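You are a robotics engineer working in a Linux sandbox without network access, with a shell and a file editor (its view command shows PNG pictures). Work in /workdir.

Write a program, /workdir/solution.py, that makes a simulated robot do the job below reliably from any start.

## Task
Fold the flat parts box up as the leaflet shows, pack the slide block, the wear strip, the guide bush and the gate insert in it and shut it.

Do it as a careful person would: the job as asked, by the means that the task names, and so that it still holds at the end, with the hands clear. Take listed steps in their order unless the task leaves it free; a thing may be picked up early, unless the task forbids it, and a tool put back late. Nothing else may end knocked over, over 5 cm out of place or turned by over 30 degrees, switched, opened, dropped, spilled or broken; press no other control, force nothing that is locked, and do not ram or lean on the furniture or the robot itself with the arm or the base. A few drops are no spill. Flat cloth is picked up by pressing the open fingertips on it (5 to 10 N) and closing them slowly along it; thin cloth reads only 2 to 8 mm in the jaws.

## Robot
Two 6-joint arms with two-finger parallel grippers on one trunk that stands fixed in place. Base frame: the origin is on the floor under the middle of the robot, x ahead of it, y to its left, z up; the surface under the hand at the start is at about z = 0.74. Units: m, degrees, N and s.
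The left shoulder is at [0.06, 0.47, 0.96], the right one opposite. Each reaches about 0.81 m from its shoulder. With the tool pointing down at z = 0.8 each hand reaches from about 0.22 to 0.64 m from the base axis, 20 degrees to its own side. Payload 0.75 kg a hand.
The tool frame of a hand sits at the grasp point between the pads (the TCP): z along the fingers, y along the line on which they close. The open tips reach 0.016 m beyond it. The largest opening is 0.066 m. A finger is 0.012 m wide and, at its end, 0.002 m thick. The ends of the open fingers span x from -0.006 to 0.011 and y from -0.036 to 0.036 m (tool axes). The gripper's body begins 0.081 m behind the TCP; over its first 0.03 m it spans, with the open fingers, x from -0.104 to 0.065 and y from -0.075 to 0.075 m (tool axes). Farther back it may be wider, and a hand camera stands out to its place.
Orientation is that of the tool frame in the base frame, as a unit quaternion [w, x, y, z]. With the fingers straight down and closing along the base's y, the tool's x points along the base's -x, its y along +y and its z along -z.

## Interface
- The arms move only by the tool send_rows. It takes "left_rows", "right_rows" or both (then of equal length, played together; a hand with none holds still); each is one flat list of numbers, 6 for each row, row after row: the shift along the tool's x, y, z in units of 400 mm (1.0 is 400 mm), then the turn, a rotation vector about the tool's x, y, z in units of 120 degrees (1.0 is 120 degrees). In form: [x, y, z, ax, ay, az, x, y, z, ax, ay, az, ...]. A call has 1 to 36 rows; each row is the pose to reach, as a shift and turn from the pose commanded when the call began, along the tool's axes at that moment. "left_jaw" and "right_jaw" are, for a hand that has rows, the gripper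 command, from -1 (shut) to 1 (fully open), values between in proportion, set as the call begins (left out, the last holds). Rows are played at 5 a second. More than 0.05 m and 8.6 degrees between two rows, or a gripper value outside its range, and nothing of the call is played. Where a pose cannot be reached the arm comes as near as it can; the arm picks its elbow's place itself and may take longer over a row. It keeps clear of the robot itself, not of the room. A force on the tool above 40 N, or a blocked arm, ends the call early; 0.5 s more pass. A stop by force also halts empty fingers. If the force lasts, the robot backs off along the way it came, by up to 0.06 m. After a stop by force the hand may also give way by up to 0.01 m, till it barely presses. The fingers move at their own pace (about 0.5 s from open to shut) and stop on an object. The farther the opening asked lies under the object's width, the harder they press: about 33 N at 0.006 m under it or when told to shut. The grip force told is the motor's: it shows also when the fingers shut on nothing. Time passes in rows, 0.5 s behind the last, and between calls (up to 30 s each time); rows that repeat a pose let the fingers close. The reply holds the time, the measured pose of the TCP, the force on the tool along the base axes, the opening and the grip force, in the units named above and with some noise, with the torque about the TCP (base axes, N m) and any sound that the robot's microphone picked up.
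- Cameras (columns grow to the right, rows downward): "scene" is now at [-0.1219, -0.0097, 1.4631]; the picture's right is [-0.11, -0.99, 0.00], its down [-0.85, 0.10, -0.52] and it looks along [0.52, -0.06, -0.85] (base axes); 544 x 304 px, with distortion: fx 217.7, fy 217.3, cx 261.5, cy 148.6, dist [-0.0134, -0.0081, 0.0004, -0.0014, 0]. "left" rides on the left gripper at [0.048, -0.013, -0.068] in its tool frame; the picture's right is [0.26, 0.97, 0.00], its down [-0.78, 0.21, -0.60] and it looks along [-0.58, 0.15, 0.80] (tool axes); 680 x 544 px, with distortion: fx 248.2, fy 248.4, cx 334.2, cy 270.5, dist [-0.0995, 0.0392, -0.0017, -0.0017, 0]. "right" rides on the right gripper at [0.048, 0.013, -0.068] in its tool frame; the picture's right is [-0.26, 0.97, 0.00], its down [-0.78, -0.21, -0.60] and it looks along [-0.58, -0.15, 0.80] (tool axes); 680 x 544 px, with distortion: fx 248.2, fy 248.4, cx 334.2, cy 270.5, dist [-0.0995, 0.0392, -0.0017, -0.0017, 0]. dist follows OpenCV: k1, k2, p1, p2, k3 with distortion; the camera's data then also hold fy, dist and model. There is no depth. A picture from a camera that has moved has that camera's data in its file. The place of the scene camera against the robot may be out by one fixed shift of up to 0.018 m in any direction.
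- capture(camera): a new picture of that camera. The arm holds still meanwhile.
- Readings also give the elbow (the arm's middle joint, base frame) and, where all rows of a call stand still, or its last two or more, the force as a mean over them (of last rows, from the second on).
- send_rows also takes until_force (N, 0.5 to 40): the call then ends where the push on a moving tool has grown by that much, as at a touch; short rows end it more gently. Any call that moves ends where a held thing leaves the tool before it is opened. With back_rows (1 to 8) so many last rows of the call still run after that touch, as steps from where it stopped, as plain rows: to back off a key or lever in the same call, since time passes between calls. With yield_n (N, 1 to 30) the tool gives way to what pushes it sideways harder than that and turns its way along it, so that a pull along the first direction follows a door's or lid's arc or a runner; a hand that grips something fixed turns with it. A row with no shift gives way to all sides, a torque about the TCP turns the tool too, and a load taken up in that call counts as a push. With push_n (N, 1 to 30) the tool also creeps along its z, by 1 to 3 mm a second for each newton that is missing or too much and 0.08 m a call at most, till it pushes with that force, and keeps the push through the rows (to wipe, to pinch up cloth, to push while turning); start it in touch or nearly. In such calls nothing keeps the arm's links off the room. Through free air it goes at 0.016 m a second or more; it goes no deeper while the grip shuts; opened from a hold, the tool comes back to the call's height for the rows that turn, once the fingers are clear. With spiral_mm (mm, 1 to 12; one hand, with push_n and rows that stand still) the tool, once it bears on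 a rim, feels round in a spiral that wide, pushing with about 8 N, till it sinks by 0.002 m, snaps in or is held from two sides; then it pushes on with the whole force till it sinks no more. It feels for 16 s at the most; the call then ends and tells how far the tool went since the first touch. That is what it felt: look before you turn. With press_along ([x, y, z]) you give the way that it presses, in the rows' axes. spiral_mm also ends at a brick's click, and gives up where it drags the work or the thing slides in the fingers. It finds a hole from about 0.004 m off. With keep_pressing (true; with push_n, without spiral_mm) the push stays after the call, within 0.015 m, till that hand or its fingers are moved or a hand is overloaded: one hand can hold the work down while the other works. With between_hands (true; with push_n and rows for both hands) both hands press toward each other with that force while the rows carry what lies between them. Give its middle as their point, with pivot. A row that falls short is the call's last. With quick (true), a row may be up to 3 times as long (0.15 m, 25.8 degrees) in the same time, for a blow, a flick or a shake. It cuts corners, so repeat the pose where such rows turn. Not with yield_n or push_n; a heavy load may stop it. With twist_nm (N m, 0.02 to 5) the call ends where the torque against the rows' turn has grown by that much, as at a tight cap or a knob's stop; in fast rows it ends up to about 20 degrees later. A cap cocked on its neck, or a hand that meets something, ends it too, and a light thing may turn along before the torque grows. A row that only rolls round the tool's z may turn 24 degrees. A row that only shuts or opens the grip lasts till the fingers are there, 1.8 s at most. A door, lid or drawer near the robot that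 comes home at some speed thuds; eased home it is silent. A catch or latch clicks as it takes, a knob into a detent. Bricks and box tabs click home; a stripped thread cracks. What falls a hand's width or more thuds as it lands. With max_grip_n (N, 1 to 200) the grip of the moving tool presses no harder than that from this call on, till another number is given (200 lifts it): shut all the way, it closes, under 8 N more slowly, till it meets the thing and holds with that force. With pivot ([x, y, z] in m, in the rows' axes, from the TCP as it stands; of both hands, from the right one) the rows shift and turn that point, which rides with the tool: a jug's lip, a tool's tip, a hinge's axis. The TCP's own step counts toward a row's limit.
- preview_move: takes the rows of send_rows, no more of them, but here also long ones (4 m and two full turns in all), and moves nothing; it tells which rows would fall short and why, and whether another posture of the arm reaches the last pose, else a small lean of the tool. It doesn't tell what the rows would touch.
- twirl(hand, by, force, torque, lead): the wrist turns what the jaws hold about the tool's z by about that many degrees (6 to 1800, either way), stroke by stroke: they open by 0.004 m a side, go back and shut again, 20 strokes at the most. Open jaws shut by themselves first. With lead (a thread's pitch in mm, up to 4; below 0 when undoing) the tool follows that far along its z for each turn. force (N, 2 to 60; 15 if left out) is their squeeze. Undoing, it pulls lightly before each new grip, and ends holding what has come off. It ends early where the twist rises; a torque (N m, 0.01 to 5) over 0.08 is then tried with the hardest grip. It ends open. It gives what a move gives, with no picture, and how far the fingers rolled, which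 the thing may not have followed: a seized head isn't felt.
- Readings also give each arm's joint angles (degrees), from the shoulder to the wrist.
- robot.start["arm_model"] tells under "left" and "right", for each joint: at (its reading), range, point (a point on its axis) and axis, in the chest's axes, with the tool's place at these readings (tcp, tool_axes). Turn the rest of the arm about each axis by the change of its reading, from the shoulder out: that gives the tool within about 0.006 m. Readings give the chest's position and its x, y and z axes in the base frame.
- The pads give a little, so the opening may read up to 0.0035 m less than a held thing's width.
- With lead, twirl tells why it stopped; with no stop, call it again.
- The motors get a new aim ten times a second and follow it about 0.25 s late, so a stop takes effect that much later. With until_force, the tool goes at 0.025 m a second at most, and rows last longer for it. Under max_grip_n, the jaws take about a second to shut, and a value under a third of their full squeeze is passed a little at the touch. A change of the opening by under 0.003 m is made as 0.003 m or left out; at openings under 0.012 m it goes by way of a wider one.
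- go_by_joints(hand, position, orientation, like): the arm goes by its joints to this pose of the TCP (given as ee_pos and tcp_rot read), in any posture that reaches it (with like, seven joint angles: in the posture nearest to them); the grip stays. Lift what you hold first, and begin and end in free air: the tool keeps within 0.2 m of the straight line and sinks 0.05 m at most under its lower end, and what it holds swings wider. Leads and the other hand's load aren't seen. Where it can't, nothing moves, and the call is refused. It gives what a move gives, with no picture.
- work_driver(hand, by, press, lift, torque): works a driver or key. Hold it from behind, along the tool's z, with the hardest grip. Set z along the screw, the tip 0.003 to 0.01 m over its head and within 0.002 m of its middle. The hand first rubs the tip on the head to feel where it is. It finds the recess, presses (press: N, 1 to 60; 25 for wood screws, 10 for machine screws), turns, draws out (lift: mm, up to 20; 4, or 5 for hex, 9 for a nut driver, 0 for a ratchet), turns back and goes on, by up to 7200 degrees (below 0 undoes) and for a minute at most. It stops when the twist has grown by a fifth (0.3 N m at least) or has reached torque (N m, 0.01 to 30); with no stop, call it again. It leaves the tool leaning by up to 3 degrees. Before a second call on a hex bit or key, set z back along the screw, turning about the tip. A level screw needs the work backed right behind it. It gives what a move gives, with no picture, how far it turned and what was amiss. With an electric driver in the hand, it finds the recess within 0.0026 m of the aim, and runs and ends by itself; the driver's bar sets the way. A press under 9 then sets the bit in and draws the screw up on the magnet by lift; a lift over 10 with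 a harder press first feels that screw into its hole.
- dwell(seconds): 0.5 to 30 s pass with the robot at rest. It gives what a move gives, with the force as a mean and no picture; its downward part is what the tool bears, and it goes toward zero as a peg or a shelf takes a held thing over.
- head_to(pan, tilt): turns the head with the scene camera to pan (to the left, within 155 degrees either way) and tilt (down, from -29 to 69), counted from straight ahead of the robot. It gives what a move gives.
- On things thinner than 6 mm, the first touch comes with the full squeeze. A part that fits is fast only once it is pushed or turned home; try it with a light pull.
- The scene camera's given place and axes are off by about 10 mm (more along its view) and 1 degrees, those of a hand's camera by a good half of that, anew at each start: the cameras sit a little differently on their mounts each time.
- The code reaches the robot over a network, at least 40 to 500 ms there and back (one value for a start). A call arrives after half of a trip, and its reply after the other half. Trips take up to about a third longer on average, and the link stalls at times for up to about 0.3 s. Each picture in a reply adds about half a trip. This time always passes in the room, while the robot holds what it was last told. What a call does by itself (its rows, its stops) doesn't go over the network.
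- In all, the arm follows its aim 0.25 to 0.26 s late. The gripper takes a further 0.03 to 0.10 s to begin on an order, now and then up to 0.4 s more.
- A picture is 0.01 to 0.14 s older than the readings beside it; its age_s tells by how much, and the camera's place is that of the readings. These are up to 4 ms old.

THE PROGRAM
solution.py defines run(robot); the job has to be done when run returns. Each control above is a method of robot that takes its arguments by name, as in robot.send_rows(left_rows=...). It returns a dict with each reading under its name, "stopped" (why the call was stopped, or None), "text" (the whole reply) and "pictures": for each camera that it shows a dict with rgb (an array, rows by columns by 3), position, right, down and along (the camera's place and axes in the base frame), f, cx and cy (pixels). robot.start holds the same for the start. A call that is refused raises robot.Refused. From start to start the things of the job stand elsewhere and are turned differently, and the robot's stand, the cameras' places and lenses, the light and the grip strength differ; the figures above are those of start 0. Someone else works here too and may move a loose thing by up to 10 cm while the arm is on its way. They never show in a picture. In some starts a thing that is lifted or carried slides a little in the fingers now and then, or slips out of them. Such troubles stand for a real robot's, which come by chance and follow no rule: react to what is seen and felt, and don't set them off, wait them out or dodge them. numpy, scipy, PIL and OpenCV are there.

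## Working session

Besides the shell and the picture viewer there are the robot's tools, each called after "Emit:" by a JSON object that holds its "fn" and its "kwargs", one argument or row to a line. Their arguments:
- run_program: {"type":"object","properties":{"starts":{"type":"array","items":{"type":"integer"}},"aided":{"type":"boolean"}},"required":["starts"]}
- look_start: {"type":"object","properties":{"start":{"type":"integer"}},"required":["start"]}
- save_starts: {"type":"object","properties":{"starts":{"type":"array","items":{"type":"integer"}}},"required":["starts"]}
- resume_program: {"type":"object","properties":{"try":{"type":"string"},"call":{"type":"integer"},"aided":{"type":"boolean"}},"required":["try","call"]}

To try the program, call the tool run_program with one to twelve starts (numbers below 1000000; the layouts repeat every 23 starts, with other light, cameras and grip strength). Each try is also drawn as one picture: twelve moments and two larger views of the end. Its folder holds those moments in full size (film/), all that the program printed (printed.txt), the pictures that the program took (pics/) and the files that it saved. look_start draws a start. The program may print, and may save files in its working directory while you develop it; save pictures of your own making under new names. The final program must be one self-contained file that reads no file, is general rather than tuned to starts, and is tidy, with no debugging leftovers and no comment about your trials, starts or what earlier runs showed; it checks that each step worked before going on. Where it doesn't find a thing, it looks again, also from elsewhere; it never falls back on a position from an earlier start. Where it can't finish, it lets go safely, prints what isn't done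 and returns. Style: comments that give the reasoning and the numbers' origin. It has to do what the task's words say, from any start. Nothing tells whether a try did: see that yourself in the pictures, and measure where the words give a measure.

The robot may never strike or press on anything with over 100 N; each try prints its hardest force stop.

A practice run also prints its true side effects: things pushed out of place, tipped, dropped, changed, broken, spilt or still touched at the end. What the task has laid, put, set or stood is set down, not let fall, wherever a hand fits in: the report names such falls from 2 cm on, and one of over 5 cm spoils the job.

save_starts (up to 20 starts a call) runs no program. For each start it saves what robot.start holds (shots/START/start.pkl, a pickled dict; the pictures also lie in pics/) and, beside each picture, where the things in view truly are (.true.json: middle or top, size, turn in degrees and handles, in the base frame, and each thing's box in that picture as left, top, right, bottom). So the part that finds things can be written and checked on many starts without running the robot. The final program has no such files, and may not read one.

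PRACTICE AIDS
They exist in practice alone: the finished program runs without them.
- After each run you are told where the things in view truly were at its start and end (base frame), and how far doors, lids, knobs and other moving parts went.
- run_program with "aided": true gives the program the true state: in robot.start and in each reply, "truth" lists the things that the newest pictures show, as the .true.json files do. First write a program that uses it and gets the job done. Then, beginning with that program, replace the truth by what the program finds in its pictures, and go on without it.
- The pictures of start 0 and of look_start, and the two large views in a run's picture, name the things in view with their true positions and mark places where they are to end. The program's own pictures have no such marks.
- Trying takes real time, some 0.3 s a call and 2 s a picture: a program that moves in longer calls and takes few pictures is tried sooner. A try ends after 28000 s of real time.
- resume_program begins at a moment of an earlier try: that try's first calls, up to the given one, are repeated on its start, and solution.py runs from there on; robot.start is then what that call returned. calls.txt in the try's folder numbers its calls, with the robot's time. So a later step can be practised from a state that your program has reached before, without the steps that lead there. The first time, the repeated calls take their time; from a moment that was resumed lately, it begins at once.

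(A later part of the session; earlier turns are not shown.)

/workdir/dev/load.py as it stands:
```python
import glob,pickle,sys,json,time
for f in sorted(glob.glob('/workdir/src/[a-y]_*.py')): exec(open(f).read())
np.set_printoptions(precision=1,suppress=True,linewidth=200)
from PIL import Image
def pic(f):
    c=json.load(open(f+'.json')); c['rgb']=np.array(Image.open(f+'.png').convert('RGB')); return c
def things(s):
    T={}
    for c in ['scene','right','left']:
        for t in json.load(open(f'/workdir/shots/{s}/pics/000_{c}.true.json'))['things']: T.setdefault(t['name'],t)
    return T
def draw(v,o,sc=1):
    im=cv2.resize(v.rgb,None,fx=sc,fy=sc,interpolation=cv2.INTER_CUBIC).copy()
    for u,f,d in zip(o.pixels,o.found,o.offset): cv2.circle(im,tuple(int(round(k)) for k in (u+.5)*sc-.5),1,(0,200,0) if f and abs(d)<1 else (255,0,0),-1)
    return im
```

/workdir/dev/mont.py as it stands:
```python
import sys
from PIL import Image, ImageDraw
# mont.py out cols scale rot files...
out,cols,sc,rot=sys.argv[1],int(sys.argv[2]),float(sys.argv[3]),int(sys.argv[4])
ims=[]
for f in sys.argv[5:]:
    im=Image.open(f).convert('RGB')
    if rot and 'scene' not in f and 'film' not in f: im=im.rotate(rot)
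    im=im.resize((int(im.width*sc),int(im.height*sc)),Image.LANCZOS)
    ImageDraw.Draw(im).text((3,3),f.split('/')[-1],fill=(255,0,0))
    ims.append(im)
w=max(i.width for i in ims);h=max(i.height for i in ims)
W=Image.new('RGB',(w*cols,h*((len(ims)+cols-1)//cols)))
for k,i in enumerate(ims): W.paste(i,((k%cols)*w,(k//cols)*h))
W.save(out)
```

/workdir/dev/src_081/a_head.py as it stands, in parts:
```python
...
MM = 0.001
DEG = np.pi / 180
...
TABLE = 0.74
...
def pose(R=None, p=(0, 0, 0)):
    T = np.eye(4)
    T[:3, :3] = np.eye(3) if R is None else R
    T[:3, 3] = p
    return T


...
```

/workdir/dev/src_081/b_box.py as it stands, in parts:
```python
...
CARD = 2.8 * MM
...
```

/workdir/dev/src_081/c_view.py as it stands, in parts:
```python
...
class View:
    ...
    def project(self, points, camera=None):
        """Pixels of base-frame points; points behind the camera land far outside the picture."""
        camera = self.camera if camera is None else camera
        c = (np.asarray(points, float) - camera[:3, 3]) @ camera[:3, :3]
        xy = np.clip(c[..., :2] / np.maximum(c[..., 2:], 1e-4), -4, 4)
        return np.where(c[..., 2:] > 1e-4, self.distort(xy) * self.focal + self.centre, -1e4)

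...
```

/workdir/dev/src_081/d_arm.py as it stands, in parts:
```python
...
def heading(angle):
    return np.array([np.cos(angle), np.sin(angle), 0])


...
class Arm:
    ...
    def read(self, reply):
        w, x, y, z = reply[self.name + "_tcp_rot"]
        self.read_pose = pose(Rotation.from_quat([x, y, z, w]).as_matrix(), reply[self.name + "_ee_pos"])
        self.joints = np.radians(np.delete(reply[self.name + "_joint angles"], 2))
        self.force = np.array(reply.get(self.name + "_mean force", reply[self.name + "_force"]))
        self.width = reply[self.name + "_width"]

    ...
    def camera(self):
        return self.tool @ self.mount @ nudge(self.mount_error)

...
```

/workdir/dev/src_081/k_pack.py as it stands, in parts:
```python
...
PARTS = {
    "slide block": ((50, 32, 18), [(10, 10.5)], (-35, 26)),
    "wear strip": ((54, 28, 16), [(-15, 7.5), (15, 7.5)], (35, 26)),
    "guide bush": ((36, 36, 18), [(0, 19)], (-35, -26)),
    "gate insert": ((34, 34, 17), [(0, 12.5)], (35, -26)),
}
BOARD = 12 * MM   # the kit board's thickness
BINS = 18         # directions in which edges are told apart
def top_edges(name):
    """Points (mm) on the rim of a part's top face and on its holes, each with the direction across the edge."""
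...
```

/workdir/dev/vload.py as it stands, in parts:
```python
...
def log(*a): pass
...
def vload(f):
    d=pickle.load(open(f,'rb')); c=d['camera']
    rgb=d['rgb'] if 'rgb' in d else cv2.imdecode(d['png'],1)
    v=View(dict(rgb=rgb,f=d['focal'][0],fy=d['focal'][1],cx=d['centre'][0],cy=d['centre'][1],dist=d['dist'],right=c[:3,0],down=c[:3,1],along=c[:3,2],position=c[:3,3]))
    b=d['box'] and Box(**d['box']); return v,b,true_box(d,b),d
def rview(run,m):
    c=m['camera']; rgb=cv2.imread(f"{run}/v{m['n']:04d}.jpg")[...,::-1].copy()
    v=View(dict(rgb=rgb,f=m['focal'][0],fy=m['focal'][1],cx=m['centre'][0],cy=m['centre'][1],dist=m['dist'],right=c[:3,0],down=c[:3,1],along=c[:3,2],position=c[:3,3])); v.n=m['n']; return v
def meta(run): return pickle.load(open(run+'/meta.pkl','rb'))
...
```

```bash
cd /workdir; cat > /tmp/t.py <<'E'
exec(open('/workdir/dev/vload.py').read())
M=meta('/workdir/runs/081_start103')
for m in M['views']:
    if m['n'] in (668,687,699,715):
        print(m['n'],[t for t in m['truth'] if t['name'] in ('slide block','guide bush','grey kit board')])
E
python3 /tmp/t.py; cat src/h_bench.py; cat src/g_follow.py | head -80; grep -n "def overview" -A 22 src/*.py
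```

```text
668 [{'name': 'slide block', 'centre': [0.448, 0.199, 0.761], 'size': [0.05, 0.032, 0.018], 'yaw': 10.0, 'tilt': 0, 'foot_top_z': [0.752, 0.77]}, {'name': 'guide bush', 'centre': [0.538, 0.215, 0.761], 'size': [0.036, 0.036, 0.018], 'yaw': 10.0, 'tilt': 0, 'foot_top_z': [0.752, 0.77]}, {'name': 'grey kit board', 'centre': [0.501, 0.155, 0.746], 'size': [0.19, 0.2, 0.012], 'yaw': 10.0, 'tilt': 0, 'foot_top_z': [0.74, 0.752]}]
687 [{'name': 'slide block', 'centre': [0.43, 0.141, 0.768], 'size': [0.05, 0.032, 0.018], 'yaw': 32.0, 'tilt': 32, 'foot_top_z': [0.752, 0.784]}, {'name': 'guide bush', 'centre': [0.538, 0.215, 0.761], 'size': [0.036, 0.036, 0.018], 'yaw': 10.0, 'tilt': 0, 'foot_top_z': [0.752, 0.77]}, {'name': 'grey kit board', 'centre': [0.501, 0.155, 0.746], 'size': [0.19, 0.2, 0.012], 'yaw': 10.0, 'tilt': 0, 'foot_top_z': [0.74, 0.752]}]
699 [{'name': 'slide block', 'centre': [0.43, 0.141, 0.768], 'size': [0.05, 0.032, 0.018], 'yaw': 32.0, 'tilt': 32, 'foot_top_z': [0.752, 0.784]}, {'name': 'guide bush', 'centre': [0.538, 0.215, 0.761], 'size': [0.036, 0.036, 0.018], 'yaw': 10.0, 'tilt': 0, 'foot_top_z': [0.752, 0.77]}, {'name': 'grey kit board', 'centre': [0.501, 0.155, 0.746], 'size': [0.19, 0.2, 0.012], 'yaw': 10.0, 'tilt': 0, 'foot_top_z': [0.74, 0.752]}]
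715 [{'name': 'slide block', 'centre': [0.434, 0.134, 0.761], 'size': [0.05, 0.032, 0.018], 'yaw': 32.0, 'tilt': 0, 'foot_top_z': [0.752, 0.77]}, {'name': 'guide bush', 'centre': [0.538, 0.215, 0.761], 'size': [0.036, 0.036, 0.018], 'yaw': 10.0, 'tilt': 0, 'foot_top_z': [0.752, 0.77]}, {'name': 'grey kit board', 'centre': [0.501, 0.155, 0.746], 'size': [0.19, 0.2, 0.012], 'yaw': 10.0, 'tilt': 0, 'foot_top_z': [0.74, 0.752]}]
# ---------------------------------------------------------------- room on the table, and moving the box about
# The deck hides the table nearer than this from the head, so no finger presses there.
NEAR_LIMIT = 0.27


class Bench:
    """Where the table is bare: wherever a scene picture showed wood, and under the blank."""

    def __init__(self, views, blank):
        under = filled(shadows(blank, Z * 10), np.array([MAP_X[0], MAP_Y[0]]), (len(MAP_X), len(MAP_Y)))
        bare = cv2.dilate(under, np.ones((7, 7), np.uint8))
        for view in views:
            pale, _, valid = paleness(view)
            bare |= valid & (pale < 0.45)
        bare = cv2.morphologyEx(bare, cv2.MORPH_CLOSE, np.ones((5, 5), np.uint8))
        hidden = MAP_X < NEAR_LIMIT + 0.02
        bare[hidden] = bare[hidden.sum()]
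        bare[MAP_X < DECK_EDGE - 0.03] = 0
        self.distance = (cv2.distanceTransform(bare, cv2.DIST_L2, 5) - cv2.distanceTransform(1 - bare, cv2.DIST_L2, 5)) * GRID

    def room(self, outline, box):
        """The least distance from the box's outline (in its own axes) to anything else."""
        cells = (carry(box.frame, outline)[:, :2] - [MAP_X[0], MAP_Y[0]]) / GRID
        return map_coordinates(self.distance, cells.T, order=1, mode="nearest").min()

    def stand(self, box, wanted, ease, drift, may_stay):
        """The place nearest the wanted one (x, y, yaw in degrees) where the box has room and the hands have ease.

        `drift` is how far the work will shove the box, in its own axes."""
        outline = Box(0, 0, 0, box.folds).rims()[::5]
        outline = np.vstack([outline, outline + drift])

        def cost(place):
            return np.hypot(place.x - wanted[0], place.y - wanted[1]) / (20 * MM) + abs(wrap(place.yaw - wanted[2] * DEG)) / (5 * DEG)

        steps = np.arange(-7, 8) * 15 * MM
        places = sorted((Box(wanted[0] + dx, wanted[1] + dy, (wanted[2] + da) * DEG, box.folds)
                         for dx in steps for dy in steps for da in range(-20, 21, 5) if wanted[0] + dx > NEAR_LIMIT + 0.02), key=cost)
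        best, best_margin = None, -np.inf
        for place in ([box] if may_stay and abs(wrap(box.yaw - wanted[2] * DEG)) < 22 * DEG else []) + places:
            # Enough is 10 mm of room and 7 degrees of ease; a place that the box already has may have less.
            # Room gives way first: a neighbour nudged by some millimetres is no harm, a pose out of reach is.
            margin = (self.room(outline, place) + 20 * MM) / (30 * MM) + 0.23 * (place is box)
            if margin > best_margin:
                margin = min(margin, ease(place) / (7 * DEG) + 0.3 * (place is box))
                if margin >= 1:
                    return place
                if margin > best_margin:
                    best, best_margin = place, margin
        log('   tight stand %.2f' % best_margin)  #DBG
        return best

    def route(self, box, goal):
        """States that take the box to a place, by the half-way place that leaves most room on a short way."""
        outline = Box(0, 0, 0, box.folds).rims()[::5]
        enough = min(self.room(outline, box), self.room(outline, goal), 15 * MM)
        middle = blend(box, goal, 0.5)
        quarter = wrap(goal.yaw - box.yaw) / 4

        def states(shift, count):
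            via = middle.changed(shift=shift)
            return [blend(a, b, k / count) for a, b in ((box, via), (via, goal)) for k in range(count)] + [goal]

        def merit(shift):
            room = min(self.room(outline, state) for state in states(shift, 4))
            return min(room, enough) - 0.05 * np.hypot(*shift[:2]) - 0.01 * abs(shift[2]) - (middle.x + shift[0] < NEAR_LIMIT + 0.02)

        steps = np.arange(-4, 5) * 25 * MM
        shift = max(((dx, dy, da * quarter) for dx in steps for dy in steps for da in (-1, 0, 1)), key=merit)
        length = np.hypot(goal.x - box.x, goal.y - box.y) / 2 + np.hypot(*shift[:2])
        log('   route room %.0f of %.0f' % (min(self.room(outline, s) for s in states(shift, 4)) / MM, enough / MM))  #DBG
        return states(shift, int(max(length / (12 * MM), (2 * abs(quarter) + abs(shift[2])) / (4 * DEG))) + 1)
# ---------------------------------------------------------------- following the box
def refine(views, box, free, reaches=(8, 5, 3, 2), panels=PANELS, unsure=()):
    """Fit the box's place and the named creases to the white borders in the views."""
    spread = np.r_[10 * MM, 10 * MM, 4 * DEG, [(8 if n in unsure else 2) * DEG for n in free],
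                   np.tile([0.7 * MM] * 3 + [0.25 * DEG] * 3, len(views))]
    x = np.zeros(len(spread))

    def unpack(x):
        folds = {name: box.folds[name] + change for name, change in zip(free, x[3:])}
        return box.changed(folds, x[:3]), [c @ nudge(n) for c, n in zip(cameras, x[3 + len(free):].reshape(-1, 6))]

    def misfits(x):
        moved, nudged = unpack(x)
        poses = moved.panel_poses()
        return np.concatenate([o.misfit(poses, c) for o, c in zip(outlines, nudged)])

    cameras = [view.camera for view in views]
    for reach in reaches:
        moved, nudged = unpack(x)
        outlines = [Outline(view, moved, camera, panels) for view, camera in zip(views, nudged)]
        for outline in outlines:
            outline.snap(reach)
        for _ in range(2):
            # Neighbouring border points share their errors, so each counts as a 2 px measurement.
            weights = 0.5 / np.hypot(1, misfits(x) * 3 / reach)
            x, covariance = least_squares(lambda x: np.r_[misfits(x) * weights, x / spread], x, 1)
    moved, _ = unpack(x)
    good = np.concatenate([o.found for o in outlines]) & (np.abs(misfits(x)) < 1.2)
    # A newest picture that disagrees with older ones means that the box has been moved in between.
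    newest = good[len(good) - len(outlines[-1].found):]
    moved.fit = min(good.mean(), newest.mean() + 0.15 if len(newest) > 40 else 1) if len(good) > 40 else 0.0
    moved.support = good.sum() - 1.5 * (~good).sum()
    moved.doubt = max([np.sqrt(covariance[3 + k, 3 + k]) for k, name in enumerate(free) if name in unsure], default=0)
    moved.outlines = outlines  #DBG
    return moved


def border_score(view, outline, pixels, width):
    """Sum of the steps in brightness across supposed borders."""
    level = view.log_pale[width]
    step = view.sample(level, pixels - width * outline.normals) - view.sample(level, pixels + width * outline.normals)
    return np.sum(np.clip(step, -0.4, 0.4) * view.shows(pixels))


def follow(views, box, outcome, slack):
    """Find the box again near where it was. An outcome gives, for the creases that have changed, degrees or a range of them."""
    unsure = {name: angles for name, angles in outcome.items() if isinstance(angles, tuple)}
    box = box.changed({name: angle * DEG for name, angle in outcome.items() if name not in unsure})
    known = [n for n in PANELS if not any(n in family(name) for name in unsure)]
    outlines = [Outline(view, box, panels=known) for view in views]

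    def place_score(shift):
        move = box.changed(shift=shift).frame @ inverse(box.frame)
        return sum(border_score(v, o, v.project(carry(move, o.points)), 4) for v, o in zip(views, outlines))

    shifts = np.arange(-slack, slack + MM, 4 * MM)
    turns = np.arange(-slack, slack + MM, 5 * MM) * 6
    places, starts = sorted(((dx, dy, da) for dx in shifts for dy in shifts for da in turns), key=place_score), []
    # The box has many parallel edges, so the coarse search's best place may be a false one.
    while places and len(starts) < 3:
        starts.append(places[-1])
        places = [place for place in places if np.hypot(*np.subtract(place, starts[-1])[:2]) > 5 * MM]
    box = max((refine(views, box.changed(shift=start), [], (8, 5, 3), known) for start in starts), key=lambda fitted: fitted.support)

    def likeliest(start, name, count):
        """The angles at which the panel's borders show best. Borders that should show and do not count against."""
        trials = [start.changed({name: angle * DEG}) for angle in range(unsure[name][0], unsure[name][1] + 1, 2)]
        outlines = [[Outline(view, trial, panels=family(name)) for view in views] for trial in trials]
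        score = np.array([sum(border_score(o.view, o, o.pixels, 2) - 0.05 * len(o.pixels) for o in each) for each in outlines])
        peaks = [k for k in np.argsort(-score) if score[k] >= score[max(k - 2, 0):k + 3].max()]
        return [trials[k] for k in peaks[:count]]

    trials = [box]
    for name in unsure:
        trials = [trial for start in trials for trial in likeliest(start, name, 4 if len(trials) == 1 else 1)]
    free = [n for n in CREASES if n in unsure or abs(box.folds[n]) > 3 * DEG]
    return max((refine(views, trial, free, (4, 3, 2), unsure=unsure) for trial in trials), key=lambda fitted: fitted.support)
src/f_survey.py:23:def overview(arm, target, along, distance, earlier):
src/f_survey.py-24-    """A near-by pose that looks down on the target, the picture's width along a direction, from elsewhere than before."""
src/f_survey.py-25-    def merit(T):
src/f_survey.py-26-        parallax = min([np.linalg.norm((T @ arm.mount)[:2, 3] - view.camera[:2, 3]) for view in earlier] + [0.12])
src/f_survey.py-27-        return parallax / 0.02 - 12 * (1 + T[2, 2]) - np.abs(arm.solve(T) - arm.aim_joints).max() - 6 * (1 - abs((T @ arm.mount)[:3, 0] @ along))
src/f_survey.py-28-
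src/f_survey.py-29-    away = (target - arm.shoulder) * [1, 1, 0]
src/f_survey.py-30-    target = np.clip(target - unit(away) * max(np.linalg.norm(away) - 0.62, 0), [NEAR_LIMIT, -1, 0], [FAR_LIMIT - 0.05, 1, 1])
src/f_survey.py-31-    choice = [aimed(arm, target, leaning(tilt * DEG, heading(azimuth), heading(roll)), distance, 12 * DEG)
src/f_survey.py-32-              for tilt in (0, 15, 30) for azimuth in np.radians(np.arange(0, 360, 45 if tilt else 360))
src/f_survey.py-33-              for roll in np.radians(np.arange(0, 360, 20))]
src/f_survey.py-34-    choice = [T for T in choice if good_viewpoint(arm, T, 0.16)]
src/f_survey.py-35-    if not choice:
src/f_survey.py-36-        raise GiveUp(f"the {arm.name} hand finds no place to look from")
src/f_survey.py-37-    return max(choice, key=merit)
src/f_survey.py-38-
src/f_survey.py-39-
src/f_survey.py-40-def viewpoints(arm, target, count):
src/f_survey.py-41-    """Tool poses whose camera sees the target, chosen to differ as much as they can in every joint."""
src/f_survey.py-42-    choice = []
src/f_survey.py-43-    for tilt, distance in ((0, 0.3), (25, 0.24), (45, 0.24), (55, 0.3)):
src/f_survey.py-44-        for azimuth in np.radians(np.arange(0, 360, 30 if tilt else 360)):
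src/f_survey.py-45-            for roll in np.radians(np.arange(0, 360, 30)):
```

```bash
cd /workdir; python3 dev/mont.py /tmp/m.png 2 1.0 0 runs/081_start103/v0687.jpg runs/081_start103/v0699.jpg; ls runs/081_start103 | head -20
```

```text
calls.txt
film
film.png
log.txt
meta.pkl
pics
printed.txt
solution.py
step01.ck
step02.ck
step03.ck
step04.ck
step05.ck
step06.ck
step07.ck
step08.ck
step09.ck
step10.ck
step11.ck
step12.ck
```

View /tmp/m.png

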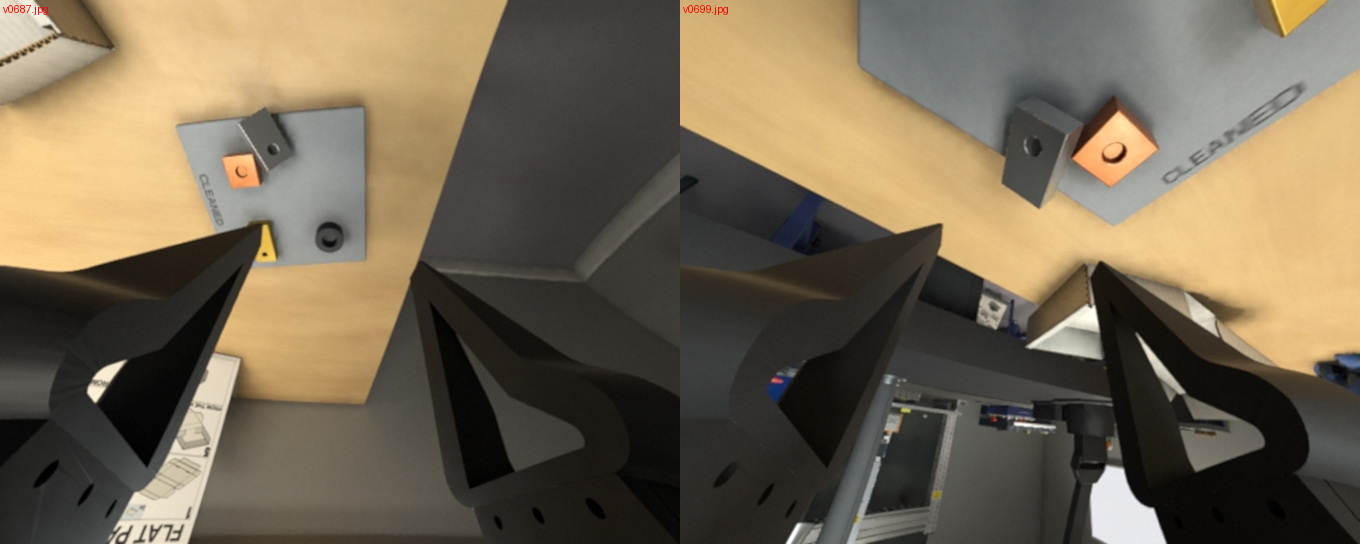

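```bash
cd /workdir; cat > /tmp/tip.py <<'E'
exec(open('/workdir/dev/vload.py').read())
import glob,time

def wire_frame(name):
    """Points on a part's edges: place, direction, the two faces' normals, and whether it shows only as an outline."""
    size = np.array(PARTS[name][0]) * MM
    rows = []
    for x, y, across in top_edges(name)[::2] if False else top_edges(name):
        pass
    for k, (x, y, across) in enumerate(top_edges(name)):
        out = heading(across) * np.sign(heading(across) @ (x, y, 0))
        for up in (Z, -Z):
            rows.append((np.array([x, y, 0]) * MM + up * size[2] / 2, np.cross(out, Z), up, out if k < 32 else up))
    if name != "guide bush":
        rows += [(size * (sx, sy, z) / 2, Z, sx * X, sy * Y) for sx in (1, -1) for sy in (1, -1) for z in (-0.55, 0, 0.55)]
    return np.array(rows).transpose(1, 0, 2)

def image_edges(view, spread):
    top = cv2.GaussianBlur(np.log(view.rgb.astype(np.float32) + 10), (0, 0), 0.8)
    dy, dx = np.gradient(top, axis=(0, 1))
    labels = cv2.connectedComponents(view.hidden.astype(np.uint8))[1]
    free = (labels == 0) | ~np.isin(labels, labels[-1])
    maps = []
    for a in np.arange(BINS) * np.pi / BINS:
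        across, along = np.abs(dx * np.cos(a) + dy * np.sin(a)), np.abs(dy * np.cos(a) - dx * np.sin(a))
        strength = (across - 1.5 * along).max(2).clip(0).astype(np.float32)
        strength = cv2.GaussianBlur(cv2.dilate(strength, np.ones((spread, spread), np.uint8)), (0, 0), 0.8)
        maps.append(np.where(free, strength / (strength + 0.04), 0.3))
    maps = np.array(maps, np.float32)
    maps[:, [0, -1]] = maps[:, :, [0, -1]] = 0.3
    return maps

def search_tipped(views, name, centre, reach, others, N=60000):
    points, tangents, first, second = wire_frame(name)
    rng = np.random.default_rng(0)
    def poses(states):
        R = Rotation.from_euler("ZYZ", states[:, 2:5]).as_matrix()
        return R, np.column_stack([states[:, :2], states[:, 5] - (R[:, 2] @ points.T).min(1)])
    def scores(states, maps, stride):
        R, middle = poses(states)
        p, t, n1, n2 = ((a[::stride] @ R.transpose(0, 2, 1)).astype(np.float32) for a in (points, tangents, first, second))
        p = p + middle[:, None]
        total = 0
        for view, edges in zip(views, maps):
            sight = view.camera[:3, 3] - p
            shown = ((n1 * sight).sum(2) > 0) | ((n2 * sight).sum(2) > 0)
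            u = view.project(p)
            d = view.project(p + t * MM) - u
            weight = shown * np.hypot(d[..., 0], d[..., 1])
            bins = np.round(np.arctan2(d[..., 0], -d[..., 1]) * BINS / np.pi).astype(int) % BINS
            c = np.clip(u + 0.5, 0, np.array(edges.shape[:0:-1]) - 1).astype(int)
            total = total + (edges[bins, c[..., 1], c[..., 0]] * weight).sum(1) / (weight.sum(1) + 1e-9)
        for o in others:
            total = total * (np.hypot(*(middle[:, :2] - o[:2]).T) > 22 * MM)
        return total / len(views)
    states = np.column_stack([centre[0] + rng.uniform(-reach, reach, N), centre[1] + rng.uniform(-reach, reach, N), rng.uniform(0, 2 * np.pi, N),
                              np.clip(rng.uniform(0, 120, N), 0, 90) * DEG, rng.integers(0, 4, N) * np.pi / 2, rng.choice([TABLE + CARD / 2, TABLE + BOARD], N)])
    step = np.array([5 * MM, 5 * MM, 14 * DEG, 14 * DEG, 5 * DEG, 2 * MM])
    for spread, keep, more, k in ((9, 600, 20, 1), (7, 300, 20, .7), (5, 150, 30, .5), (3, 60, 40, .3), (3, 20, 60, .15), (3, 1, 0, 0)):
        maps = [image_edges(v, spread) for v in views]
        s = np.concatenate([scores(part, maps, 3 if spread > 7 else 1) for part in np.array_split(states, len(states) // 2000 + 1)])
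        best = states[np.argsort(-s)[:keep]]
        states = np.vstack([best] + [best + rng.normal(size=best.shape) * step * k for _ in range(more)])
        states[:, 5] = states[:, 5].clip(TABLE - 2 * MM, TABLE + BOARD + 3 * MM)
    R, middle = poses(states)
    return s.max(), pose(R[0], middle[0])

if __name__=='__main__':
    run='/workdir/runs/081_start103'; M=meta(run); V={m['n']:m for m in M['views']}
    for ns in ((687,690,693),(690,693,696),(715,718)):
        views=[rview(run,V[n]) for n in ns]; tr={t['name']:np.array(t['centre'])+M['off'] for n in ns for t in V[n]['truth'] if t['name'] in PARTS}
        for name in PARTS:
            t0=time.time(); s,T=search_tipped(views,name,tr[name]+[0.03,-0.04,0],0.1,[p for n,p in tr.items() if n!=name])
            s2,T2=search_tipped(views,name,tr[name]+[0.03,-0.04,0],0.1,list(tr.values()))
            print(ns,name,'%.2f'%s,(T[:3,3]-tr[name])/MM,'tilt %.0f'%(np.arccos(abs(T[2,2]))/DEG),'| absent %.2f'%s2,(T2[:3,3]-tr[name])/MM,'%.0fs'%((time.time()-t0)/2),flush=True)
E
python3 /tmp/tip.py
```

```text
(687, 690, 693) slide block 0.72 [-2.   2.4 -2.7] tilt 21 | absent 0.61 [ 96.3 -13.6  -1.8] 16s
(687, 690, 693) wear strip 0.76 [-3.4  0.  -0.5] tilt 1 | absent 0.64 [-29.9  -2.2  10.4] 15s
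(687, 690, 693) guide bush 0.83 [-1.2 -0.3 -2.2] tilt 20 | absent 0.64 [ -6.8 -83.   12.3] 15s
(687, 690, 693) gate insert 0.77 [ 0.2  0.5 -1.2] tilt 4 | absent 0.63 [66.9 17.7 15.7] 18s
(690, 693, 696) slide block 0.72 [-2.5  2.7 -1.8] tilt 21 | absent 0.62 [100.5 -12.7  -1.3] 15s
(690, 693, 696) wear strip 0.84 [-0.4 -0.  -2.9] tilt 1 | absent 0.62 [-23.   -1.9  10.8] 14s
(690, 693, 696) guide bush 0.67 [  7.8   3.  -12.2] tilt 6 | absent 0.65 [ -7.  -86.8   3.7] 15s
(690, 693, 696) gate insert 0.78 [ 0.   0.7 -1.9] tilt 1 | absent 0.64 [69.  14.   3.1] 14s
(715, 718) slide block 0.85 [-0.2  0.7 -0.6] tilt 8 | absent 0.69 [97.5  1.8 19.4] 11s
(715, 718) wear strip 0.84 [-1.2 -0.6 -1.9] tilt 5 | absent 0.69 [-21.6   6.6  23.7] 12s
(715, 718) guide bush 0.69 [ -6.4 -80.8  13.1] tilt 80 | absent 0.69 [ -6.6 -80.9  13.1] 12s
(715, 718) gate insert 0.78 [-0.4 -0.9 -4.3] tilt 8 | absent 0.69 [65.3 27.4 17. ] 12s
```

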